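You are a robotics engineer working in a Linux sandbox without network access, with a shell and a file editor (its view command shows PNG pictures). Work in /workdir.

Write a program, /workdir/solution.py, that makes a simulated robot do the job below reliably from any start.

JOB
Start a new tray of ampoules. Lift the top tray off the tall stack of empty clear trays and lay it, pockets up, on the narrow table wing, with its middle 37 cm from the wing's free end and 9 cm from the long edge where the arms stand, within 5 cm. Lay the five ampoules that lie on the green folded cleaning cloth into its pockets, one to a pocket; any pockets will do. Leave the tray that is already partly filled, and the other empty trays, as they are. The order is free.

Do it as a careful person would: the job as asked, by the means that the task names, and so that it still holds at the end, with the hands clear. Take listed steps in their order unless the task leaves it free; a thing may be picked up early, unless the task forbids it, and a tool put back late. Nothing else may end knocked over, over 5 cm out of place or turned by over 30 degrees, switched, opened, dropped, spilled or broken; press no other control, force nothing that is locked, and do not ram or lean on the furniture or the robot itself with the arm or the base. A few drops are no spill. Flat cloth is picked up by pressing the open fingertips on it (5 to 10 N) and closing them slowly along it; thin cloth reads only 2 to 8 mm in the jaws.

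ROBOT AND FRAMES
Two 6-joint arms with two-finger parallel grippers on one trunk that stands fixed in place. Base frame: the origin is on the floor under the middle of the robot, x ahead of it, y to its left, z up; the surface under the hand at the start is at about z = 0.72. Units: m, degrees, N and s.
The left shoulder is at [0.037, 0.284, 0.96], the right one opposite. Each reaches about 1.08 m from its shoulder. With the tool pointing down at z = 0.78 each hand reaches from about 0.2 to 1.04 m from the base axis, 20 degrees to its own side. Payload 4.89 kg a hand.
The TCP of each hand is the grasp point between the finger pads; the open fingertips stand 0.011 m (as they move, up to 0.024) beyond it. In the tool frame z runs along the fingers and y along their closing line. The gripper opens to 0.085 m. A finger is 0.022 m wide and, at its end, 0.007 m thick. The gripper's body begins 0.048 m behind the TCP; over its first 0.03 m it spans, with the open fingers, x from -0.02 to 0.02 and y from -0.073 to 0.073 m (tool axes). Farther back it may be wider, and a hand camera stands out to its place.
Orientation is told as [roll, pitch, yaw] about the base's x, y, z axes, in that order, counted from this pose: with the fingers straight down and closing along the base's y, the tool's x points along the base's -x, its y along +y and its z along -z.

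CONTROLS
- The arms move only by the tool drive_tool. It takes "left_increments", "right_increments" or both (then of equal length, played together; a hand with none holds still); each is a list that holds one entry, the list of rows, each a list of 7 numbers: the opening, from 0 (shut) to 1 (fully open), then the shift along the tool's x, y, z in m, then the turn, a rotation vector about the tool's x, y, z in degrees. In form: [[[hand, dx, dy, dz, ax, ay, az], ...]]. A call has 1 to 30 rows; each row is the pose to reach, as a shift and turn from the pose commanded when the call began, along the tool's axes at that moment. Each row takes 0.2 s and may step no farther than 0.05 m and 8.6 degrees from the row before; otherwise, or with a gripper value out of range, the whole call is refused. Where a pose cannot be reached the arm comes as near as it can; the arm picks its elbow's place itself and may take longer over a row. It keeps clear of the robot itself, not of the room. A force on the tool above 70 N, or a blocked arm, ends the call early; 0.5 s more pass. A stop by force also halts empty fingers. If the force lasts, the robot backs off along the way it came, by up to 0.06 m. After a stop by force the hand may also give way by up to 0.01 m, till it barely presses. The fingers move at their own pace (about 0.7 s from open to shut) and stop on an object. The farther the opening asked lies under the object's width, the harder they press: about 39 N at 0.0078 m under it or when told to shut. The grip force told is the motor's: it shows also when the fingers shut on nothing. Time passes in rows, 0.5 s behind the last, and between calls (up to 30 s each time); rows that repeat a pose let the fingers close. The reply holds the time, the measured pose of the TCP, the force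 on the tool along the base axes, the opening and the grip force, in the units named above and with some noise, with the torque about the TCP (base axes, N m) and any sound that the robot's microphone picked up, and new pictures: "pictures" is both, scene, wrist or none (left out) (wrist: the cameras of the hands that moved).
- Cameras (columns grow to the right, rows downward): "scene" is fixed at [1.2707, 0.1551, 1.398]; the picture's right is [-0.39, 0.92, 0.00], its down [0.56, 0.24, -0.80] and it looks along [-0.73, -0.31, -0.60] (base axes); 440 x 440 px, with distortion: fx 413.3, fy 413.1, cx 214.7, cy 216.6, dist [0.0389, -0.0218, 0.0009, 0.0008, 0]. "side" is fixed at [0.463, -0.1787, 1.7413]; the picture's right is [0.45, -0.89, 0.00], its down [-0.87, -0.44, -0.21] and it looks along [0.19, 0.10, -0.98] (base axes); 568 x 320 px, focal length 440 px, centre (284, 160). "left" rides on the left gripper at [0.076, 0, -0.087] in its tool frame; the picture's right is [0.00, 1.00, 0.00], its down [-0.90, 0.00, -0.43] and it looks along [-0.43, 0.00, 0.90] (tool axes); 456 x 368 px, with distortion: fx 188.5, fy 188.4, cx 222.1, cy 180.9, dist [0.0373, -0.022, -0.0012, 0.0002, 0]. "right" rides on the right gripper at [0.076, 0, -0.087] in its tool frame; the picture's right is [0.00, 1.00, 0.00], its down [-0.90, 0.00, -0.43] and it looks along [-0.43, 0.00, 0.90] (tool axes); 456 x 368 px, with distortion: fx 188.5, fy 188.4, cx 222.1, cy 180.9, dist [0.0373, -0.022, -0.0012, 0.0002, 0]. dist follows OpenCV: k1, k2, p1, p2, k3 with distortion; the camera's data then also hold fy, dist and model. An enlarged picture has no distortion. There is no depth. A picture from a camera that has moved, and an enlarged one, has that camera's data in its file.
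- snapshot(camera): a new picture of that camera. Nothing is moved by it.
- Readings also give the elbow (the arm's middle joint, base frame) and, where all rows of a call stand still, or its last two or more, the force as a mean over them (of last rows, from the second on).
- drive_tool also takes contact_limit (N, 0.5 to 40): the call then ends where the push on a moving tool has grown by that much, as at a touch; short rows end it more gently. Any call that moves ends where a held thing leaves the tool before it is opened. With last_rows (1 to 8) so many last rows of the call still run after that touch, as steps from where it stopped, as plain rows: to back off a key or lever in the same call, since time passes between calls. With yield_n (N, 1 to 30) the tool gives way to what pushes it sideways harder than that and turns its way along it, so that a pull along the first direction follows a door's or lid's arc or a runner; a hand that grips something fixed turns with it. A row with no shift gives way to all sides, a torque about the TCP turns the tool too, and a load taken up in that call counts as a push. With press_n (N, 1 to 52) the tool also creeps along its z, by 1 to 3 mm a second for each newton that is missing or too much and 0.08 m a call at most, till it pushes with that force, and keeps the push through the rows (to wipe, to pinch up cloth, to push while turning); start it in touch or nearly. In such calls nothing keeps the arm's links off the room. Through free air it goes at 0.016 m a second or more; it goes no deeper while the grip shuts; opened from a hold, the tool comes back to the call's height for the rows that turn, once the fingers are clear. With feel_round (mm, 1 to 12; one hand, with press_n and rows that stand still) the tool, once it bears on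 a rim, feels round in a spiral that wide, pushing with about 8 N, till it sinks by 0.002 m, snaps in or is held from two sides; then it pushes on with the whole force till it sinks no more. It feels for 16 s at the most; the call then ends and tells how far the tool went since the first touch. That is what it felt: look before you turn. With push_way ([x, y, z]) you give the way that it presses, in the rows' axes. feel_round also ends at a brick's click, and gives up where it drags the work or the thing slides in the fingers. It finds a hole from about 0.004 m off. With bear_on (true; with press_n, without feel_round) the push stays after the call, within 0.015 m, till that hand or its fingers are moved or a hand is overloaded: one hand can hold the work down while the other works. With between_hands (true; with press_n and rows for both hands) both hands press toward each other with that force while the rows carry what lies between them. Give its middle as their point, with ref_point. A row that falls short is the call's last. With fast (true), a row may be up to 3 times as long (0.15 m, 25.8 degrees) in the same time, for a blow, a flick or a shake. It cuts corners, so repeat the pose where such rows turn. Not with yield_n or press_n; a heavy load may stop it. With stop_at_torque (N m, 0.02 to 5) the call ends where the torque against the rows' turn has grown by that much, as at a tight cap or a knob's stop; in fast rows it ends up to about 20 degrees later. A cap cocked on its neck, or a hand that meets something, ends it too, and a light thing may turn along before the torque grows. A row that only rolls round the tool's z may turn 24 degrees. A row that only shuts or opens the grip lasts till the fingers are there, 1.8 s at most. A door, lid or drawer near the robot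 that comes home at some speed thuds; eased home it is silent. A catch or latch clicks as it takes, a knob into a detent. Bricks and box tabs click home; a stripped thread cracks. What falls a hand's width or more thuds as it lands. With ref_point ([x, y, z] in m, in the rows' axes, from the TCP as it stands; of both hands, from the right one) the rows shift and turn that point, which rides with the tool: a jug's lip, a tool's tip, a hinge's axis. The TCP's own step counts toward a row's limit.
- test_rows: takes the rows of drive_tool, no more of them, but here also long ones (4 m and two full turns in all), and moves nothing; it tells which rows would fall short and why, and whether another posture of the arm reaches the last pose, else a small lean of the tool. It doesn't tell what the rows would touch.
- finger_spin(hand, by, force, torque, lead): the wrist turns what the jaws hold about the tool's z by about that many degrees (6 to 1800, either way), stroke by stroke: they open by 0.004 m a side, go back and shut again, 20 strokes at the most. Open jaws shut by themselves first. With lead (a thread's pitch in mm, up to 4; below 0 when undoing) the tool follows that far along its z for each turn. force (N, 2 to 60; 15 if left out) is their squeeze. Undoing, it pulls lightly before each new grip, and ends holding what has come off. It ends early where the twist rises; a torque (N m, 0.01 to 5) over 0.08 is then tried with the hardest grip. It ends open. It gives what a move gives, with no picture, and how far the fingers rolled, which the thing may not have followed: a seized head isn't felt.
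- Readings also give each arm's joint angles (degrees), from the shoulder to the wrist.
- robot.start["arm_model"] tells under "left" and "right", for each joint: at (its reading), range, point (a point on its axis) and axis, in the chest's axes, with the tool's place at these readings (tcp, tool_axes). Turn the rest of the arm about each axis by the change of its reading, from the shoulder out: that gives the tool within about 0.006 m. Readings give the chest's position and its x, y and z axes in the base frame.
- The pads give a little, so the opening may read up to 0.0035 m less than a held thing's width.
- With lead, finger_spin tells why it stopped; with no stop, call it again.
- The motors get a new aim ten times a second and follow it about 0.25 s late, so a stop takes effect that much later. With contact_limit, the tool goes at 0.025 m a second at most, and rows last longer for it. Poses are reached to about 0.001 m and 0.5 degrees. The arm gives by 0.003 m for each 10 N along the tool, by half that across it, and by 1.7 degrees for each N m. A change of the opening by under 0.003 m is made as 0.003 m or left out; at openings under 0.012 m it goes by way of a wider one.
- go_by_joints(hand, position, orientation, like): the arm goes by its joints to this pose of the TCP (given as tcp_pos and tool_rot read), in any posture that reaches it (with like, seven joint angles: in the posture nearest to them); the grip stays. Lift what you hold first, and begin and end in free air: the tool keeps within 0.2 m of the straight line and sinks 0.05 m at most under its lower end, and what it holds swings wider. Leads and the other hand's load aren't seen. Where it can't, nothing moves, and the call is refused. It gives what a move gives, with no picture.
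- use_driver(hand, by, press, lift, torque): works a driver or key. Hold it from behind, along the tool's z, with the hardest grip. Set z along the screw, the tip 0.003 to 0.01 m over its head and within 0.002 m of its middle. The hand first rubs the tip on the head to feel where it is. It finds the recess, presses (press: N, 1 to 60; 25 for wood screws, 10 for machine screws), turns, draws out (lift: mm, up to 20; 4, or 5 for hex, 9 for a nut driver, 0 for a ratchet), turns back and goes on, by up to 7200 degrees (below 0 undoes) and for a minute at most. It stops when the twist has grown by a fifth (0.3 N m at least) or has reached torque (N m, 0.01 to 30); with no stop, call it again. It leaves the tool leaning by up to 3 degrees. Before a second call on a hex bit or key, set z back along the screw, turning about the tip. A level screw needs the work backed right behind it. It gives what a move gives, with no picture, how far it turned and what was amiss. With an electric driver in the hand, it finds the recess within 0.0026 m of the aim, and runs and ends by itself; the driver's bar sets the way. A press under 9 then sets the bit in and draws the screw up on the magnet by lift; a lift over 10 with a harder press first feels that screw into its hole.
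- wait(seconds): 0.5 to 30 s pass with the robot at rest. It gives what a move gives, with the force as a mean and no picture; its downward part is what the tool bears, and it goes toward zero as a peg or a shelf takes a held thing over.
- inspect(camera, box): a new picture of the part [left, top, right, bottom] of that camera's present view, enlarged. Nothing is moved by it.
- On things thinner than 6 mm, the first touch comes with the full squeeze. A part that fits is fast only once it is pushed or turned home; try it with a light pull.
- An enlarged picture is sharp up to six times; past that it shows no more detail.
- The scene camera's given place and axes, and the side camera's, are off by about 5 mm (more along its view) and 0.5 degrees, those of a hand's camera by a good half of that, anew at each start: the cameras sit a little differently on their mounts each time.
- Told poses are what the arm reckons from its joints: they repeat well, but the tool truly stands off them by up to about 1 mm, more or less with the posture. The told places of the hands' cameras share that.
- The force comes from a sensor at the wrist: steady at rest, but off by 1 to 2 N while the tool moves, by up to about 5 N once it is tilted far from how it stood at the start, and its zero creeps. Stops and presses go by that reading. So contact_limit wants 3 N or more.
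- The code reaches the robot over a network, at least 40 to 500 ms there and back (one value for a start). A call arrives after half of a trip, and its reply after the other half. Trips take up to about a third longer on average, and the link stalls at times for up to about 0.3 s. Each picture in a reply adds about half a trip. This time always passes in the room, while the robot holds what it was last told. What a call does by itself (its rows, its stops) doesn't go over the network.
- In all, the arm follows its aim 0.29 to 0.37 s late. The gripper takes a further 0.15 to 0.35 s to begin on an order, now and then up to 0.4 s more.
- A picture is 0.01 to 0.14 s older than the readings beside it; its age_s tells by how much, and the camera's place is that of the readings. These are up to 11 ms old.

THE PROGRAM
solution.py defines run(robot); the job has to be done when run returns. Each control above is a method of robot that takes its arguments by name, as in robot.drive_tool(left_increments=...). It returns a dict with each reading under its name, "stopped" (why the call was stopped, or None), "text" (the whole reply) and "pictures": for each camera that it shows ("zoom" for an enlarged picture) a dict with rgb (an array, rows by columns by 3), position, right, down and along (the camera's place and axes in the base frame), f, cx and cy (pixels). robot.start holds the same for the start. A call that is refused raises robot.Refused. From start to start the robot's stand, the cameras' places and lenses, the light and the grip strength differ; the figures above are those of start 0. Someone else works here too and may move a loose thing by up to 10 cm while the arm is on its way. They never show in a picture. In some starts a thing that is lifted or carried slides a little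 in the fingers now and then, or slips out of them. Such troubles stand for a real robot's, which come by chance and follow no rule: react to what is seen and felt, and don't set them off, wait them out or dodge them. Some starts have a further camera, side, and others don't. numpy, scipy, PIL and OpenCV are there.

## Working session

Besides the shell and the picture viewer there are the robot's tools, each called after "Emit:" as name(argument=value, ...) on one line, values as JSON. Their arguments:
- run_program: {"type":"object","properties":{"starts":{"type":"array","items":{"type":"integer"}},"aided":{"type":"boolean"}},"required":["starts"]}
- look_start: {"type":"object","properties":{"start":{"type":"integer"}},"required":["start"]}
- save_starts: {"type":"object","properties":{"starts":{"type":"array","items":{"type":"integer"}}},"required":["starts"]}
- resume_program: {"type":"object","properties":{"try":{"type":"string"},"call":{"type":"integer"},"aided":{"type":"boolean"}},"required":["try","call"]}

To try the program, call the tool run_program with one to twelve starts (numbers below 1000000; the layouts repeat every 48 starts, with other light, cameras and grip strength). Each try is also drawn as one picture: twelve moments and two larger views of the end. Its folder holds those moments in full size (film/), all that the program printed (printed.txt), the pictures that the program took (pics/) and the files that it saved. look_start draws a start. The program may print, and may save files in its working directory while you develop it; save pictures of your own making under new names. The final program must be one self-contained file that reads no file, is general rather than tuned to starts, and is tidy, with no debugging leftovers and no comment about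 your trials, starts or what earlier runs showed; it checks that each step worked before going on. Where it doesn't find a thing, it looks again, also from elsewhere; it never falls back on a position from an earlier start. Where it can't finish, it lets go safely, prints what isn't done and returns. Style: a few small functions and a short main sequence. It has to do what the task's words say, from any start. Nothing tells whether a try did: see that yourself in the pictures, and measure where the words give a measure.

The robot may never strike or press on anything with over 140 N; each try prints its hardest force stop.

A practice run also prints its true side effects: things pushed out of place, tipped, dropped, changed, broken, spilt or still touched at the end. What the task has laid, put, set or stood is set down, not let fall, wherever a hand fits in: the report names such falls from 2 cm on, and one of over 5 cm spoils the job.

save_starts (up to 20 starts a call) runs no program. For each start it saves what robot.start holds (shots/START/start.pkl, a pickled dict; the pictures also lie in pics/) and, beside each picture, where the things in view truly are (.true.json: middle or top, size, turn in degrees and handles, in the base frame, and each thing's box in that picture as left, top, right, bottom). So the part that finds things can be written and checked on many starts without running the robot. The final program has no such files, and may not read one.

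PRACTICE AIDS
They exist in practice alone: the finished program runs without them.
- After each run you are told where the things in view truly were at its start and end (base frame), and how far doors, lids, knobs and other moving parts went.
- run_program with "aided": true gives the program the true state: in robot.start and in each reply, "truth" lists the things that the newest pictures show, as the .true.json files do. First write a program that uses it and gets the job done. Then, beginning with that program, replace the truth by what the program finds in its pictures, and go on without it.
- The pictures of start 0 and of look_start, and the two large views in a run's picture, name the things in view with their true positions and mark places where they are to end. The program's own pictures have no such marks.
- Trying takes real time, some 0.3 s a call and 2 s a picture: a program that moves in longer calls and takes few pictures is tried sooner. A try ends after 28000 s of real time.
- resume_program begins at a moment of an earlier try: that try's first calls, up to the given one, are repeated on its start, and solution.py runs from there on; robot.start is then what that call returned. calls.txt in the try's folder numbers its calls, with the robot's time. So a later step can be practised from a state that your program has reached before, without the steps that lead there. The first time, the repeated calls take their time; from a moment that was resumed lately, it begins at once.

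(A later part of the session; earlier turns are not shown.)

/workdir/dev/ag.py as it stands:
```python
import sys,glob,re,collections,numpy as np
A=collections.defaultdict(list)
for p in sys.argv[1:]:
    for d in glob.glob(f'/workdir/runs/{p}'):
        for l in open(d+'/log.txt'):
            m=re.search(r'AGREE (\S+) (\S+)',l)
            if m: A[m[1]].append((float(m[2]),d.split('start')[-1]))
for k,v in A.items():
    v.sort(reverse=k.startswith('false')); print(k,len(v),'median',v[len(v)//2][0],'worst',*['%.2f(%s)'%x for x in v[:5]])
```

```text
start 226756: the program ran to its end; ended at 217 s after 145 calls; force stops 0; side effects: none; picture: runs/032_start226756/film.png
truly, at the start (base frame, m): empty ampoule tray middle [0.806, -0.129, 0.771], turned -88.0 degrees; narrow table wing top [0.69, -0.08, 0.72], turned -90.0 degrees; ampoule middle [0.636, 0.045, 0.745], turned -90.0 degrees; empty ampoule tray top [0.806, -0.129, 0.768], turned -88.0 degrees; ampoule middle [0.636, 0.09, 0.745], turned -90.0 degrees; ampoule middle [0.636, 0.135, 0.745], turned -90.0 degrees; ampoule middle [0.636, 0.18, 0.745], turned -90.0 degrees; ampoule middle [0.696, 0.11, 0.745], turned -90.0 degrees; folded cleaning cloth middle [0.63, 0.11, 0.73], turned -90.0 degrees; ampoule middle [0.673, -0.178, 0.726], turned -87.0 degrees; ampoule middle [0.674, -0.191, 0.726], turned -87.0 degrees; ampoule middle [0.673, -0.165, 0.726], turned -87.0 degrees; ampoule middle [0.675, -0.204, 0.726], turned -87.0 degrees; ampoule middle [0.672, -0.152, 0.726], turned -87.0 degrees; ampoule middle [0.671, -0.139, 0.726], turned -87.0 degrees; begun ampoule tray middle [0.674, -0.198, 0.723], turned -87.0 degrees
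truly, at the end (base frame, m): empty ampoule tray middle [0.58, -0.119, 0.723], turned -89.0 degrees; narrow table wing top [0.69, -0.08, 0.72], turned -90.0 degrees; ampoule middle [0.581, -0.177, 0.726], turned -89.0 degrees; empty ampoule tray top [0.58, -0.119, 0.721], turned -89.0 degrees; ampoule middle [0.58, -0.151, 0.726], turned -89.0 degrees; ampoule middle [0.579, -0.099, 0.726], turned -89.0 degrees; ampoule middle [0.579, -0.073, 0.726], turned -89.0 degrees; ampoule middle [0.581, -0.125, 0.726], turned -89.0 degrees; short carton flap middle [0.513, -0.609, 0.824], turned to 3.9 degrees (shut 0.0, open 170.0); ampoule middle [0.526, -0.52, 0.769], turned 163.0 degrees; ampoule middle [0.567, -0.5, 0.774], turned 80.0 degrees; ampoule middle [0.558, -0.532, 0.776], turned -54.0 degrees; ampoule middle [0.604, -0.517, 0.779], turned 79.0 degrees; ampoule middle [0.579, -0.493, 0.769], turned -90.0 degrees; long carton flap middle [0.646, -0.428, 0.798], turned to 204.1 degrees (shut 0.0, open 170.0); ampoule middle [0.592, -0.508, 0.769], turned -86.0 degrees
truly, parts that move: short carton flap turns from 0 (shut) to 170 (open) degrees: 3.9 at the start, 3.9 to 3.9 on the way, 3.9 at the end; long carton flap turns from 0 (shut) to 170 (open) degrees: 204.1 at the start, 204.1 to 204.1 on the way, 204.1 at the end; carton side panel turns from 86 (shut) to 0 (open) degrees: 0.9 at the start, 0.9 to 0.9 on the way, 0.9 at the end; carton front panel turns from 86 (shut) to 0 (open) degrees: 0.9 at the start, 0.9 to 0.9 on the way, 0.9 at the end; carton end flap turns from 0 (shut) to 92 (open) degrees: 0 at the start, 0 to 0 on the way, 0 at the end; carton end flap turns from 0 (shut) to 92 (open) degrees: 0 at the start, 0 to 0 on the way, 0 at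 the end; carton side panel turns from 86 (shut) to 0 (open) degrees: 0.9 at the start, 0.9 to 0.9 on the way, 0.9 at the end; carton side panel turns from 86 (shut) to 0 (open) degrees: 0.9 at the start, 0.9 to 0.9 on the way, 0.9 at the end
Done: the new tray lies at its place with five ampoules in its pockets.
t 216.5 trays 1 amps 5 nudges 0 slips 0

start 57420: the program ran to its end; ended at 300 s after 174 calls; force stops 0; side effects: none; picture: runs/032_start57420/film.png
truly, at the start (base frame, m): empty ampoule tray middle [0.806, -0.179, 0.771], turned -88.0 degrees; narrow table wing top [0.69, -0.13, 0.72], turned -90.0 degrees; ampoule middle [0.636, -0.005, 0.745], turned -90.0 degrees; empty ampoule tray top [0.806, -0.179, 0.768], turned -88.0 degrees; ampoule middle [0.636, 0.04, 0.745], turned -90.0 degrees; ampoule middle [0.636, 0.085, 0.745], turned -90.0 degrees; ampoule middle [0.636, 0.13, 0.745], turned -90.0 degrees; ampoule middle [0.696, 0.06, 0.745], turned -90.0 degrees; ampoule middle [0.675, -0.254, 0.726], turned -87.0 degrees; ampoule middle [0.674, -0.241, 0.726], turned -87.0 degrees; ampoule middle [0.673, -0.228, 0.726], turned -87.0 degrees; begun ampoule tray middle [0.674, -0.248, 0.723], turned -87.0 degrees; ampoule middle [0.673, -0.215, 0.726], turned -87.0 degrees; long carton flap middle [0.646, -0.478, 0.798], turned to 204.1 degrees (shut 0.0, open 170.0); ampoule middle [0.672, -0.202, 0.726], turned -87.0 degrees; ampoule middle [0.671, -0.189, 0.726], turned -87.0 degrees
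truly, at the end (base frame, m): empty ampoule tray middle [0.576, -0.171, 0.723], turned -88.0 degrees; narrow table wing top [0.69, -0.13, 0.72], turned -90.0 degrees; ampoule middle [0.577, -0.23, 0.726], turned -89.0 degrees; empty ampoule tray top [0.576, -0.171, 0.721], turned -88.0 degrees; ampoule middle [0.577, -0.204, 0.726], turned -88.0 degrees; ampoule middle [0.575, -0.152, 0.726], turned -89.0 degrees; ampoule middle [0.574, -0.126, 0.726], turned -88.0 degrees; ampoule middle [0.576, -0.178, 0.726], turned -88.0 degrees; short carton flap middle [0.513, -0.659, 0.824], turned to 3.9 degrees (shut 0.0, open 170.0); ampoule middle [0.526, -0.57, 0.769], turned 163.0 degrees; long carton flap middle [0.646, -0.478, 0.798], turned to 204.1 degrees (shut 0.0, open 170.0); ampoule middle [0.558, -0.582, 0.776], turned -54.0 degrees; ampoule middle [0.539, -0.59, 0.769], turned -29.0 degrees; ampoule middle [0.604, -0.567, 0.779], turned 79.0 degrees; ampoule middle [0.568, -0.585, 0.769], turned -53.0 degrees; ampoule middle [0.558, -0.603, 0.773], turned 87.0 degrees
truly, parts that move: long carton flap turns from 0 (shut) to 170 (open) degrees: 204.1 at the start, 204.1 to 204.1 on the way, 204.1 at the end; carton end flap turns from 0 (shut) to 92 (open) degrees: 0 at the start, 0 to 0 on the way, 0 at the end; short carton flap turns from 0 (shut) to 170 (open) degrees: 3.9 at the start, 3.9 to 3.9 on the way, 3.9 at the end; carton side panel turns from 86 (shut) to 0 (open) degrees: 0.9 at the start, 0.9 to 0.9 on the way, 0.9 at the end; carton front panel turns from 86 (shut) to 0 (open) degrees: 0.9 at the start, 0.9 to 0.9 on the way, 0.9 at the end; carton side panel turns from 86 (shut) to 0 (open) degrees: 0.9 at the start, 0.9 to 0.9 on the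 way, 0.9 at the end; carton end flap turns from 0 (shut) to 92 (open) degrees: 0 at the start, 0 to 0 on the way, 0 at the end; carton end flap turns from 0 (shut) to 92 (open) degrees: 0 at the start, 0 to 0 on the way, 0 at the end
Done: the new tray lies at its place with five ampoules in its pockets.
t 300.2 trays 2 amps 5 nudges 0 slips 0

start 301565: the program ran to its end; ended at 250 s after 144 calls; force stops 0; side effects: none; picture: runs/032_start301565/film.png
truly, at the start (base frame, m): empty ampoule tray middle [0.856, -0.129, 0.771], turned -88.0 degrees; narrow table wing top [0.74, -0.08, 0.72], turned -90.0 degrees; ampoule middle [0.686, 0.045, 0.745], turned -90.0 degrees; empty ampoule tray top [0.856, -0.129, 0.768], turned -88.0 degrees; ampoule middle [0.686, 0.09, 0.745], turned -90.0 degrees; ampoule middle [0.686, 0.135, 0.745], turned -90.0 degrees; ampoule middle [0.686, 0.18, 0.745], turned -90.0 degrees; ampoule middle [0.746, 0.11, 0.745], turned -90.0 degrees; long carton flap middle [0.696, -0.428, 0.798], turned to 204.1 degrees (shut 0.0, open 170.0); ampoule middle [0.725, -0.204, 0.726], turned -87.0 degrees; ampoule middle [0.724, -0.191, 0.726], turned -87.0 degrees; begun ampoule tray middle [0.724, -0.198, 0.723], turned -87.0 degrees; ampoule middle [0.723, -0.178, 0.726], turned -87.0 degrees; empty ampoule tray middle [0.789, -0.302, 0.73], turned -179.0 degrees; ampoule middle [0.723, -0.165, 0.726], turned -87.0 degrees; empty ampoule tray middle [0.79, -0.302, 0.723], turned -178.0 degrees
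truly, at the end (base frame, m): empty ampoule tray middle [0.64, -0.121, 0.723], turned -89.0 degrees; narrow table wing top [0.74, -0.08, 0.72], turned -90.0 degrees; ampoule middle [0.641, -0.18, 0.726], turned -89.0 degrees; empty ampoule tray top [0.64, -0.121, 0.721], turned -89.0 degrees; ampoule middle [0.641, -0.154, 0.726], turned -88.0 degrees; ampoule middle [0.639, -0.102, 0.726], turned -90.0 degrees; ampoule middle [0.639, -0.076, 0.726], turned -89.0 degrees; ampoule middle [0.641, -0.128, 0.726], turned -88.0 degrees; short carton flap middle [0.563, -0.609, 0.824], turned to 3.9 degrees (shut 0.0, open 170.0); ampoule middle [0.608, -0.553, 0.773], turned 87.0 degrees; ampoule middle [0.597, -0.585, 0.769], turned -104.0 degrees; ampoule middle [0.632, -0.566, 0.769], turned -94.0 degrees; ampoule middle [0.631, -0.568, 0.78], turned -113.0 degrees; long carton flap middle [0.696, -0.428, 0.798], turned to 204.1 degrees (shut 0.0, open 170.0); ampoule middle [0.646, -0.574, 0.78], turned -21.0 degrees; ampoule middle [0.672, -0.528, 0.778], turned 106.0 degrees
truly, parts that move: long carton flap turns from 0 (shut) to 170 (open) degrees: 204.1 at the start, 204.1 to 204.1 on the way, 204.1 at the end; short carton flap turns from 0 (shut) to 170 (open) degrees: 3.9 at the start, 3.9 to 3.9 on the way, 3.9 at the end; carton end flap turns from 0 (shut) to 92 (open) degrees: 0 at the start, 0 to 0 on the way, 0 at the end; carton side panel turns from 86 (shut) to 0 (open) degrees: 0.9 at the start, 0.9 to 0.9 on the way, 0.9 at the end; carton front panel turns from 86 (shut) to 0 (open) degrees: 0.9 at the start, 0.9 to 0.9 on the way, 0.9 at the end; carton end flap turns from 0 (shut) to 92 (open) degrees: 0 at the start, 0 to 0 on the way, 0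 at the end; carton end flap turns from 0 (shut) to 92 (open) degrees: 0 at the start, 0 to 0 on the way, 0 at the end; carton side panel turns from 86 (shut) to 0 (open) degrees: 0.9 at the start, 0.9 to 0.9 on the way, 0.9 at the end
Done: the new tray lies at its place with five ampoules in its pockets.
t 249.5 trays 1 amps 5 nudges 0 slips 0

start 286496: the program ran to its end; ended at 260 s after 144 calls; force stops 0; side effects: none; picture: runs/032_start286496/film.png
truly, at the start (base frame, m): empty ampoule tray middle [0.906, -0.129, 0.771], turned -88.0 degrees; narrow table wing top [0.79, -0.08, 0.72], turned -90.0 degrees; ampoule middle [0.736, 0.045, 0.745], turned -90.0 degrees; empty ampoule tray top [0.906, -0.129, 0.768], turned -88.0 degrees; ampoule middle [0.736, 0.09, 0.745], turned -90.0 degrees; ampoule middle [0.736, 0.135, 0.745], turned -90.0 degrees; ampoule middle [0.736, 0.18, 0.745], turned -90.0 degrees; ampoule middle [0.796, 0.11, 0.745], turned -90.0 degrees; folded cleaning cloth middle [0.73, 0.11, 0.73], turned -90.0 degrees; long carton flap middle [0.746, -0.428, 0.798], turned to 204.1 degrees (shut 0.0, open 170.0); ampoule middle [0.775, -0.204, 0.726], turned -87.0 degrees; ampoule middle [0.774, -0.191, 0.726], turned -87.0 degrees; ampoule middle [0.667, -0.5, 0.774], turned 80.0 degrees; begun ampoule tray middle [0.774, -0.198, 0.723], turned -87.0 degrees; ampoule middle [0.773, -0.178, 0.726], turned -87.0 degrees; ampoule middle [0.773, -0.165, 0.726], turned -87.0 degrees
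truly, at the end (base frame, m): empty ampoule tray middle [0.68, -0.122, 0.723], turned -89.0 degrees; narrow table wing top [0.79, -0.08, 0.72], turned -90.0 degrees; ampoule middle [0.681, -0.18, 0.726], turned -88.0 degrees; empty ampoule tray top [0.68, -0.122, 0.721], turned -89.0 degrees; ampoule middle [0.68, -0.154, 0.726], turned -88.0 degrees; ampoule middle [0.68, -0.102, 0.726], turned -88.0 degrees; ampoule middle [0.679, -0.076, 0.726], turned -88.0 degrees; ampoule middle [0.68, -0.128, 0.726], turned -89.0 degrees; short carton flap middle [0.613, -0.609, 0.824], turned to 3.9 degrees (shut 0.0, open 170.0); ampoule middle [0.626, -0.52, 0.769], turned 163.0 degrees; ampoule middle [0.658, -0.532, 0.776], turned -54.0 degrees; ampoule middle [0.667, -0.5, 0.774], turned 80.0 degrees; ampoule middle [0.692, -0.508, 0.769], turned -86.0 degrees; ampoule middle [0.704, -0.517, 0.779], turned 79.0 degrees; long carton flap middle [0.746, -0.428, 0.798], turned to 204.1 degrees (shut 0.0, open 170.0); ampoule middle [0.718, -0.52, 0.772], turned 101.0 degrees
truly, parts that move: long carton flap turns from 0 (shut) to 170 (open) degrees: 204.1 at the start, 204.1 to 204.1 on the way, 204.1 at the end; short carton flap turns from 0 (shut) to 170 (open) degrees: 3.9 at the start, 3.9 to 3.9 on the way, 3.9 at the end; carton side panel turns from 86 (shut) to 0 (open) degrees: 0.9 at the start, 0.9 to 0.9 on the way, 0.9 at the end; carton end flap turns from 0 (shut) to 92 (open) degrees: 0 at the start, 0 to 0 on the way, 0 at the end; carton front panel turns from 86 (shut) to 0 (open) degrees: 0.9 at the start, 0.9 to 0.9 on the way, 0.9 at the end; carton side panel turns from 86 (shut) to 0 (open) degrees: 0.9 at the start, 0.9 to 0.9 on the way, 0.9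 at the end; carton end flap turns from 0 (shut) to 92 (open) degrees: 0 at the start, 0 to 0 on the way, 0 at the end; carton end flap turns from 0 (shut) to 92 (open) degrees: 0 at the start, 0 to 0 on the way, 0 at the end
Done: the new tray lies at its place with five ampoules in its pockets.
t 259.4 trays 1 amps 5 nudges 0 slips 0

start 873805: the program ran to its end; ended at 235 s after 144 calls; force stops 0; side effects: none; picture: runs/032_start873805/film.png
truly, at the start (base frame, m): empty ampoule tray middle [0.906, -0.079, 0.771], turned -88.0 degrees; narrow table wing top [0.79, -0.03, 0.72], turned -90.0 degrees; ampoule middle [0.736, 0.095, 0.745], turned -90.0 degrees; empty ampoule tray top [0.906, -0.079, 0.768], turned -88.0 degrees; ampoule middle [0.736, 0.14, 0.745], turned -90.0 degrees; ampoule middle [0.736, 0.185, 0.745], turned -90.0 degrees; ampoule middle [0.736, 0.23, 0.745], turned -90.0 degrees; ampoule middle [0.796, 0.16, 0.745], turned -90.0 degrees; folded cleaning cloth middle [0.73, 0.16, 0.73], turned -90.0 degrees; long carton flap middle [0.746, -0.378, 0.798], turned to 204.1 degrees (shut 0.0, open 170.0); ampoule middle [0.775, -0.154, 0.726], turned -87.0 degrees; ampoule middle [0.774, -0.141, 0.726], turned -87.0 degrees; ampoule middle [0.773, -0.128, 0.726], turned -87.0 degrees; ampoule middle [0.773, -0.115, 0.726], turned -87.0 degrees; ampoule middle [0.772, -0.102, 0.726], turned -87.0 degrees; begun ampoule tray middle [0.774, -0.148, 0.723], turned -87.0 degrees
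truly, at the end (base frame, m): empty ampoule tray middle [0.683, -0.07, 0.723], turned -89.0 degrees; narrow table wing top [0.79, -0.03, 0.72], turned -90.0 degrees; ampoule middle [0.684, -0.129, 0.726], turned -88.0 degrees; empty ampoule tray top [0.683, -0.07, 0.721], turned -89.0 degrees; ampoule middle [0.683, -0.103, 0.726], turned -88.0 degrees; ampoule middle [0.683, -0.051, 0.726], turned -89.0 degrees; ampoule middle [0.682, -0.025, 0.726], turned -90.0 degrees; ampoule middle [0.684, -0.076, 0.726], turned 92.0 degrees; short carton flap middle [0.613, -0.559, 0.824], turned to 3.9 degrees (shut 0.0, open 170.0); ampoule middle [0.626, -0.47, 0.769], turned 163.0 degrees; ampoule middle [0.639, -0.49, 0.769], turned -29.0 degrees; ampoule middle [0.658, -0.482, 0.776], turned -54.0 degrees; ampoule middle [0.667, -0.45, 0.774], turned 80.0 degrees; ampoule middle [0.658, -0.503, 0.773], turned 87.0 degrees; ampoule middle [0.668, -0.485, 0.769], turned -53.0 degrees; ampoule middle [0.681, -0.518, 0.78], turned -113.0 degrees
truly, parts that move: long carton flap turns from 0 (shut) to 170 (open) degrees: 204.1 at the start, 204.1 to 204.1 on the way, 204.1 at the end; short carton flap turns from 0 (shut) to 170 (open) degrees: 3.9 at the start, 3.9 to 3.9 on the way, 3.9 at the end; carton side panel turns from 86 (shut) to 0 (open) degrees: 0.9 at the start, 0.9 to 0.9 on the way, 0.9 at the end; carton front panel turns from 86 (shut) to 0 (open) degrees: 0.9 at the start, 0.9 to 0.9 on the way, 0.9 at the end; carton end flap turns from 0 (shut) to 92 (open) degrees: 0 at the start, 0 to 0 on the way, 0 at the end; carton side panel turns from 86 (shut) to 0 (open) degrees: 0.9 at the start, 0.9 to 0.9 on the way, 0.9 at the end; carton side panel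 turns from 86 (shut) to 0 (open) degrees: 0.9 at the start, 0.9 to 0.9 on the way, 0.9 at the end
Done: the new tray lies at its place with five ampoules in its pockets.
t 235.4 trays 1 amps 5 nudges 0 slips 0
```

```bash
cd /workdir/dev; python3 ag.py '032_*'
```

```text
calibrate 24 median 1.0 worst 1.00(226756) 1.00(226756) 1.00(286496) 1.00(286496) 1.00(301565)
look_into_tray 73 median 1.0 worst 0.10(57420) 0.97(579135) 0.98(57420) 0.98(57420) 0.98(625844)
false_look_into_tray 72 median 0.31 worst 0.52(833982) 0.48(226756) 0.44(57420) 0.42(57420) 0.41(286496)
amp_find_ampoule 60 median 0.98 worst 0.86(945014) 0.88(625844) 0.88(833982) 0.91(226756) 0.92(776133)
false_find_ampoule 60 median 0.0 worst 0.30(897418) 0.26(286496) 0.25(833982) 0.00(945014) 0.00(945014)
flipgap_find_ampoule 60 median 0.35 worst 0.25(226756) 0.25(833982) 0.26(625844) 0.27(945014) 0.30(57420)
move_ampoule 60 median 0.87 worst 0.85(301565) 0.85(897418) 0.85(945014) 0.86(226756) 0.86(579135)
amp_look_into_tray 180 median 0.94 worst 0.82(684810) 0.82(684810) 0.82(776133) 0.83(684810) 0.84(684810)
flipgap_look_into_tray 180 median 0.4 worst 0.32(625844) 0.32(684810) 0.33(579135) 0.33(684810) 0.33(776133)
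```

```bash
cd /workdir && cp dev/sol.py solution.py && wc solution.py && cat solution.py | head -420
```

```text
  763  4457 35446 solution.py
"""Lay the top tray of the tall stack on the table wing and fill it with the five ampoules from the cloth.

Lengths are in mm and angles in degrees. A tray's frame sits in the middle of its rim, with x along the
pockets towards their neck ends. An ampoule's frame sits in its middle, with x towards its tip.
"""
from collections import namedtuple

import cv2
import numpy as np
from scipy.ndimage import gaussian_filter1d
from scipy.spatial.transform import Rotation
from scipy.stats import siegelslopes

AMPOULES = 5
FROM_FREE_END, FROM_LONG_EDGE = 370, 90
TABLE = 720                          # height of the wing's top
EDGING = 8                           # width of the white band round the wing's wood
TRAY_WIDTH, TRAY_LENGTH, TRAY_HEIGHT = 59.2, 141.2, 7
POCKETS = np.arange(-58.5, 59, 13)   # y of the pockets in the tray's frame
SEAT = 0.8                           # x of a seated ampoule in the tray's frame
LABEL = -12                          # x of the label in the ampoule's frame
FINGER = 24.2                        # how far the shut fingertips stand beyond the TCP
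CLEAR = TABLE + 85                   # TCP height at which the fingers pass over all that is on the wing
YELLOW, RED, LIGHT, WOOD = np.eye(4, dtype=np.float32)
AMBER = RED + YELLOW / 2


class Unfinished(Exception):
    """The job cannot go on."""


class Site(namedtuple("Site", "wing goal lane cloth others")):
    """Poses on the wing. The others are the trays to leave alone, first the one under the top of the tall stack."""


# ---------------------------------------------------------------- geometry

def turn(x=0.0, y=0.0, z=0.0):
    return Rotation.from_rotvec([x, y, z], degrees=True).as_matrix()


def roll_pitch_yaw(angles):
    return Rotation.from_euler("xyz", angles, degrees=True).as_matrix()


class Pose(namedtuple("Pose", "pos R")):
    def __matmul__(self, other):
        return Pose(self.place(other.pos), self.R @ other.R)

    def place(self, points):
        return self.pos + np.asarray(points, float) @ self.R.T

    def local(self, points):
        return (points - self.pos) @ self.R

    def inverse(self):
        return Pose(-self.pos @ self.R, self.R.T)

    def shifted(self, x=0.0, y=0.0, z=0.0):
        return Pose(self.place([x, y, z]), self.R)

    def turned(self, x=0.0, y=0.0, z=0.0):
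        return Pose(self.pos, self.R @ turn(x, y, z))

    def at_height(self, z):
        return Pose(np.array([*self.pos[:2], z]), self.R)

    def levelled(self):
        return level(self.pos, np.degrees(np.arctan2(self.R[1, 0], self.R[0, 0])))

    def apart(self, other):
        return np.linalg.norm((self.pos - other.pos)[:2])


def level(pos, yaw=0.0):
    return Pose(np.array(pos, float), turn(z=yaw))


# ---------------------------------------------------------------- pictures

class View:
    """An undistorted picture as yellowness, redness, lightness and yellowness beside the wood's."""

    def __init__(self, picture, camera):
        rgb = cv2.GaussianBlur(picture["rgb"].astype(np.float32), (0, 0), 0.7)
        r, g, b = np.log(rgb + 10).transpose(2, 0, 1)
        yellow = (r + g) / 2 - b
        wood = 0.4 * np.tanh((yellow - np.percentile(yellow, 75)) / 0.4)
        self.tones = np.dstack([yellow, r - g, (rgb.mean(2) + 1) / 128, wood]).astype(np.float32)
        self.camera, self.f, self.centre = camera, picture["f"], np.array([picture["cx"], picture["cy"]])

    def project(self, points):
        p = self.camera.local(points)
        return self.centre + self.f * p[..., :2] / np.maximum(p[..., 2:], 1)

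    def sample(self, pixels):
        pixels = pixels.astype(np.float32)
        return cv2.remap(self.tones, pixels[..., 0], pixels[..., 1], cv2.INTER_LINEAR,
                         borderMode=cv2.BORDER_REPLICATE)

    def plan(self, pose, xs, ys):
        """The tones on a grid in the pose's x-y plane."""
        return self.sample(self.project(pose.place(np.stack(np.broadcast_arrays(xs[:, None], ys, 0), -1))))


def match_edges(view, pose, outline, reach):
    """Points on the outline, and for each the picture's nearest edge, its normal and its weight."""
    points, ways, tones = [], [], []
    for a, b, tone in outline(pose.local(view.camera.pos)):
        way = np.subtract(b, a)
        n = max(2, int(np.linalg.norm(way) / 2))
        points += [a + way * (i + 0.5) / n for i in range(n)]
        ways += [way / np.linalg.norm(way)] * n
        tones += [tone] * n
    pixels = view.project(pose.place(points))
    along = view.project(pose.place(np.add(points, ways))) - pixels
    along /= np.linalg.norm(along, axis=1, keepdims=True)
    across = along[:, ::-1] * [1, -1]
    scale = view.f / np.linalg.norm(view.camera.pos - pose.pos)
    steps = np.arange(-reach * scale - 2, reach * scale + 2, 0.25)
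    strips = pixels[:, None] + steps[:, None] * across[:, None]
    profiles = np.mean([view.sample(strips + k * along[:, None]) for k in (-1.5, 0, 1.5)], 0)
    slopes = 4 * gaussian_filter1d(np.einsum("nsc,nc->ns", profiles, tones), 4, order=1)
    best = np.argmax(slopes * np.exp(-0.5 * (steps / (reach * scale)) ** 2), 1)
    weights = np.clip(slopes[np.arange(len(best)), best] / 0.03, 0, 1)
    return np.array(points), pixels + steps[best, None] * across, across / scale, weights


def fit(views, outline, guess, slack, reach):
    """The pose near the guess that lays the outline on the pictures' edges, and the share that agrees."""
    def pose(x):
        return guess.shifted(*x[:3]).turned(*x[3:])

    def misses(x):
        return np.concatenate([((view.project(pose(x).place(points)) - pixels) * across).sum(1)
                               for view, (points, pixels, across, _) in zip(views, edges)])

    x, stiffness = np.zeros(6), (0.5 / np.array(slack)) ** 2
    for reach in [*np.geomspace(reach, 1, 5), 1]:
        edges = [match_edges(view, pose(x), outline, reach) for view in views]
        weights = np.concatenate([found[3] for found in edges])
        for _ in range(3):
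            miss = misses(x)
            slope = np.array([(misses(x + step) - miss) / 0.01 for step in np.eye(6) * 0.01])
            pull = slope * weights / (1 + (miss / (0.3 * reach)) ** 2)
            x = x - np.linalg.solve(pull @ slope.T + np.diag(stiffness), pull @ miss + stiffness * x)
    return pose(x), np.mean(weights * (np.abs(misses(x)) < 0.5))


def best_fit(views, outline, guesses, slack, reach):
    return max((fit(views, outline, guess, slack, reach) for guess in guesses), key=lambda found: found[1])


def search(views, rate, frames, radius, size, step, least):
    """Poses in the frames' planes, within the radius, that the rating likes in all views; the best first."""
    span, hits = np.arange(-radius - size, radius + size, step), []
    near = np.hypot(span[:, None], span) < radius
    for frame in frames:
        score = np.mean([rate(view.plan(frame, span, span), step) for view in views], 0)
        for i, j in np.argwhere(near & (score > least) & (score == cv2.dilate(score, np.ones((7, 7))))):
            hits.append((score[i, j], frame.shifted(span[i], span[j])))
    kept = []
    for _, pose in sorted(hits, key=lambda hit: -hit[0]):
        if all(pose.apart(other) > 6 * step for other in kept):
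            kept.append(pose)
    return kept


def patch(plan, step, x, y, length, width):
    """For each cell of a plan, the mean over the rectangle that lies at (x, y) from it."""
    mean = cv2.blur(plan, (int(width / step) | 1, int(length / step) | 1))
    return np.roll(mean, (-round(x / step), -round(y / step)), (0, 1))


# ---------------------------------------------------------------- what things look like
# An outline lists edges (start, end, tone) as seen from the eye; the tone rises to the edge's left.

def finger_outline(eye):
    edges = [((-9.6, 49.5, -10.4), (-9.6, 43.6, -10.4)), ((-7, 42.6, -10.7), (6, 42.6, -10.7)),
             ((10.5, 42.6, -5.7), (10.5, 42.6, 5.3))]
    mirror = np.array([1, -1, 1])
    return [edge for a, b in edges for edge in ((b, a, LIGHT), (mirror * a, mirror * b, LIGHT))]


def tray_outline(eye):
    corners = np.array([(1, 1, 0), (1, -1, 0), (-1, -1, 0), (-1, 1, 0), (1, 1, 0)]) * [TRAY_WIDTH, TRAY_LENGTH, 0] / 2
    return [(a, b, YELLOW) for a, b in zip(corners, corners[1:])]


def stack_outline(eye):
    """Only those edges of a tray that hide the trays under it."""
    return [(a, b, WOOD) for a, b, _ in tray_outline(eye)
            if ((a + b) / 2 - eye) @ (a + b) / np.linalg.norm(a + b) > 0.2 * eye[2]]


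def ampoule_outline(eye):
    def at(x, radius, angle):
        angle = np.arctan2(eye[1], eye[2]) + np.radians(angle)
        return np.array([x, radius * np.sin(angle), radius * np.cos(angle)])

    edges = [(at(24.7, 1, 90), at(24.7, 1, -90), -AMBER)]
    for angle in (-50, -25, 0, 25):
        edges += [(at(-21.2, 5.5, angle), at(-21.2, 5.5, angle + 25), YELLOW),
                  (at(-2.7, 5.5, angle + 25), at(-2.7, 5.5, angle), YELLOW)]
    for a, b in (((-24, 5.2), (-22, 5.2)), ((8, 3.3), (13, 2.6)), ((13, 2.6), (22, 2.3))):
        edges += [(at(*a, 90), at(*b, 90), -AMBER), (at(*b, -90), at(*a, -90), -AMBER)]
    return edges


def rate_tray(plan, step):
    """Clear plastic takes yellow out of what lies under it, on all four sides of a rectangle."""
    dx, dy = (np.clip((np.roll(plan @ WOOD, -1, k) - np.roll(plan @ WOOD, 1, k)) / 0.15, -1, 1) for k in (0, 1))
    sides = [sign * side for sign in (1, -1)
             for side in (patch(dx, step, sign * TRAY_WIDTH / 2, 0, 0, TRAY_LENGTH),
                          patch(dy, step, 0, sign * TRAY_LENGTH / 2, TRAY_WIDTH, 0))]
    return (np.mean(sides, 0) + np.min(sides, 0)) / 2


def rate_overhang(plan, step):
    """Where one tray juts out from a stack it looks grey, between the stack's blue and the wood's yellow."""
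    lone = np.interp(plan @ WOOD, [-0.38, -0.32, -0.18, -0.1], [0, 1, 1, -3])
    return patch(lone, step, 0, 0, TRAY_WIDTH, TRAY_LENGTH)


def rate_label(plan, step):
    """A white label between an amber foot and shoulder, with a thin amber neck beyond."""
    def darker(a, b):
        return 1 - (a @ LIGHT) / (b @ LIGHT)

    def stands_out(a, b):
        return np.maximum((a - b) @ RED, darker(a, b))

    label, foot, behind, shoulder, neck, left, right = (patch(plan, step, *box) for box in (
        (0, 0, 14, 7), (-12, 0, 3, 7), (-19, 0, 3, 7), (12, 0, 3, 7), (26, 0, 12, 4), (26, 7, 12, 3), (26, -7, 12, 3)))
    return np.min([(foot - label) @ YELLOW, (shoulder - label) @ YELLOW, (neck - label) @ YELLOW,
                   darker(foot, label), 3 * darker(shoulder, label), stands_out(foot, behind),
                   2 * stands_out(neck, left), 2 * stands_out(neck, right), 0.5 - np.abs(label @ RED)], 0)


def spot_ampoules(views, middle, radius, heights):
    frames = [level([*middle.pos[:2], TABLE + z], yaw) for z in heights for yaw in range(-180, 180, 10)]
    return [label.shifted(-LABEL) for label in search(views, rate_label, frames, radius, 35, 1.5, 0.17)]


def spot_trays(views, middle, radius, heights, leans=(0,), least=0.45):
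    frames = [level([*middle.pos[:2], TABLE + z], yaw).turned(y=lean)
              for z in heights for yaw in range(-90, 90, 4) for lean in leans]
    return search(views, rate_tray, frames, radius, 80, 2, least)


def guess_ampoules(views, middle, radius):
    """Both ways round that an ampoule may lie at each label in view."""
    spots = spot_ampoules(views, middle, radius, range(6, 36, 4))
    return [guess for spot in spots for guess in (spot.shifted(z=-3), spot.shifted(2 * LABEL, z=-3).turned(z=180))]


def measure_ampoules(views, guesses):
    fits = [fit(views, ampoule_outline, guess, [5, 5, 10, 0.1, 10, 10], 3) for guess in guesses]
    found = []
    for pose, agreement in sorted(fits, key=lambda one: -one[1]):
        if agreement > 0.65 and all(pose.shifted(LABEL).apart(other.shifted(LABEL)) > 8 for other in found):
            found.append(pose)
    return found


def measure_tray(views, middle, others):
    """The tray in view that is none of the others, be it lying or leaning; None if there is none."""
    def is_new(tray, agreement):
        if min(bareness([view], tray, 25, 66) for view in views) > (0.35 if agreement > 0.88 else 0.12):
            return False
        if others and tray.pos[2] > TABLE + 35:
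            return agreement > 0.8 and tray.R[2, 2] > 0.98 and 3.5 < tray.pos[2] - others[0].pos[2] < 12
        return all(tray.apart(other) > 40 for other in others)

    best, best_agreement = None, 0.6
    for leans in ((0,), (-55, -40, -25, 25, 40, 55)):
        for spot in spot_trays(views, middle, 80, range(7, 80, 7), leans, 0.22)[:8]:
            outline = stack_outline if spot.pos[2] > TABLE + 25 and leans == (0,) else tray_outline
            tray, agreement = best_fit(views, outline, [spot.shifted(z=z) for z in (0, 6, 12)], [10] * 6, 8)
            if agreement > best_agreement and is_new(tray, agreement):
                best, best_agreement = tray, agreement
        if best_agreement > 0.72:
            break
    return best


def bareness(views, middle, half_x, half_y):
    """The share of a rectangle that shows bare wood in any of the views."""
    xs, ys = np.linspace(-half_x, half_x, 15), np.linspace(-half_y, half_y, 30)
    return np.mean(np.any([np.abs(view.plan(middle, xs, ys) @ WOOD - 0.05) < 0.25 for view in views], 0))


def necks_ahead(views, tray):
    """Whether the band without pocket walls, where the ampoules' necks begin, lies on the tray's +x side."""
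    def ripple(side):
        band = np.mean([view.plan(tray, side * np.arange(3.0, 9), np.arange(-62, 62, 0.5)) for view in views], (0, 1))
        return np.median(np.abs(gaussian_filter1d(band @ YELLOW, 2, order=1)))

    return ripple(1) < ripple(-1)


def largest_patch(mask):
    mask = cv2.morphologyEx(mask.astype(np.uint8), cv2.MORPH_OPEN, np.ones((3, 3)))
    _, labels, stats, _ = cv2.connectedComponentsWithStats(mask)
    return labels == 1 + np.argmax(np.append(stats[1:, cv2.CC_STAT_AREA], 0))


def wing_corner(view):
    """Where the near long edge meets the free end, x across the wing; None if that is not in view."""
    xs, ys = np.arange(200.0, 1200, 4), np.arange(-600.0, 700, 4)
    yellow, red, light, _ = view.plan(level([0, 0, TABLE]), xs, ys).transpose(2, 0, 1)
    wood = yellow * light >= np.percentile(yellow * light, 92)
    top = largest_patch((yellow > np.median(yellow[wood]) / 2.5) & (light > np.median(light[wood]) / 2)
                        & (np.abs(red - np.median(red[wood])) < 0.13))
    rows, columns = top.sum(1) > 40, top.sum(0) > 25
    if not rows.any() or not columns.any():
        return None
    near, end = xs[top.argmax(0)][columns], np.median(ys[-1 - top[:, ::-1].argmax(1)][rows])
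    slope, offset = siegelslopes(near, ys[columns])
    corner = level([offset + slope * end, end, TABLE], -np.degrees(np.arctan(slope)))
    straight = np.median(np.abs(near - offset - slope * ys[columns])) < 4
    in_view = np.abs(view.project(corner.pos) / view.centre - 1).max() < 0.9
    return corner.shifted(-EDGING, EDGING) if straight and in_view else None


def patch_pose(view, wing, choose, height):
    """The middle of the largest patch on the wing that choose picks, with y along the patch's length."""
    xs, ys = np.arange(10.0, 400, 3), np.arange(-650.0, -10, 3)
    frame = wing.at_height(TABLE + height)
    cells = np.argwhere(largest_patch(choose(cv2.blur(view.plan(frame, xs, ys), (5, 5)))))
    if len(cells) < 200:
        return None
    middle, spread = cells.mean(0), np.cov(cells.T)
    yaw = -np.degrees(np.arctan2(2 * spread[0, 1], spread[1, 1] - spread[0, 0])) / 2
    return frame.shifted(xs[0] + 3 * middle[0], ys[0] + 3 * middle[1]).turned(z=yaw)


def bluest(plan):
    return plan @ YELLOW < (plan @ YELLOW).min() + 0.25


def green(plan):
    return plan @ RED < -0.35


# ---------------------------------------------------------------- the hands

class Hand:
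    """One arm. Its pose has z pointing up the fingers, y along their closing line and the camera at -x."""

    def __init__(self, robot, side):
        self.robot, self.side, self.opening, self.other = robot, side, 85, None
        self.home = level([450, 450 if side == "left" else -450, 1080])
        self.read(robot.start)
        self.aim = self.pose
        self.mount = self.told_mount = self.pose.inverse() @ told_camera(robot.start["pictures"][side])

    def read(self, reply):
        self.pose = Pose(1000 * np.array(reply[self.side + "_tcp_pos"]), roll_pitch_yaw(reply[self.side + "_tool_rot"]))
        self.width = 1000 * reply[self.side + "_width"]

    def move(self, *poses, opening=None, step=40, rest=1, **options):
        """Go through the poses in straight lines; returns why the arm was stopped, or None."""
        self.opening = self.opening if opening is None else opening
        path = [self.aim]
        for pose in poses:
            path += steps_between(path[-1], pose, step)
        path = path[1:] + [path[-1]] * rest
        for first in range(0, len(path), 30):
            part = path[first:first + 30]
            rows = [[self.opening / 85, *as_row(self.aim.inverse() @ pose)] for pose in part]
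            reply = self.robot.drive_tool(**{self.side + "_increments": [rows]}, **options)
            self.read(reply)
            error = part[-1].inverse() @ self.pose
            arrived = np.linalg.norm(error.pos) < 2 and Rotation.from_matrix(error.R).magnitude() < 0.02
            self.aim = part[-1] if arrived and not reply["stopped"] else self.pose
            if reply["stopped"]:
                return reply["stopped"]
        return None

    def travel(self, pose, opening=None):
        """Go there with an empty hand, passing above all that is on the wing."""
        if pose is not self.home:
            self.other.park()
        self.move(*(p.at_height(max(p.pos[2], CLEAR)) for p in (self.aim, pose)), pose, opening=opening)

    def park(self):
        if self.aim.apart(self.home) > 20:
            self.travel(self.home)

    def lower(self, pose):
        """Creep to the pose, and ease off where something is touched on the way."""
        near = pose.shifted(z=8)
        touched = self.aim.pos[2] > near.pos[2] + 4 and self.move(near, step=5, rest=0, contact_limit=3.5)
        if touched or self.move(pose, step=2, rest=0, contact_limit=3.5):
            self.move(self.aim.shifted(z=0.8))

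    def reach(self, pose, opening):
        """Come down to the pose from above; whether the hand got there."""
        self.travel(pose.shifted(z=8).at_height(max(CLEAR, pose.pos[2] + 20)), opening=opening)
        self.lower(pose)
        return self.pose.pos[2] < pose.pos[2] + 2.5

    def push(self, start, end):
        """Push with shut fingers from the start to the end; whether they found room at the start."""
        down = self.reach(start, opening=0)
        if down:
            self.move(end.at_height(self.aim.pos[2]), step=3, contact_limit=5)
        self.rise()
        return down

    def rise(self):
        self.move(self.aim.shifted(z=25), step=12)

    def holds(self):
        return self.width > self.opening + 2.5

    def carry(self, *poses):
        """Whether what the fingers hold has come through the poses with them; if not, they are empty."""
        if self.holds() and self.move(*poses, step=30):
```

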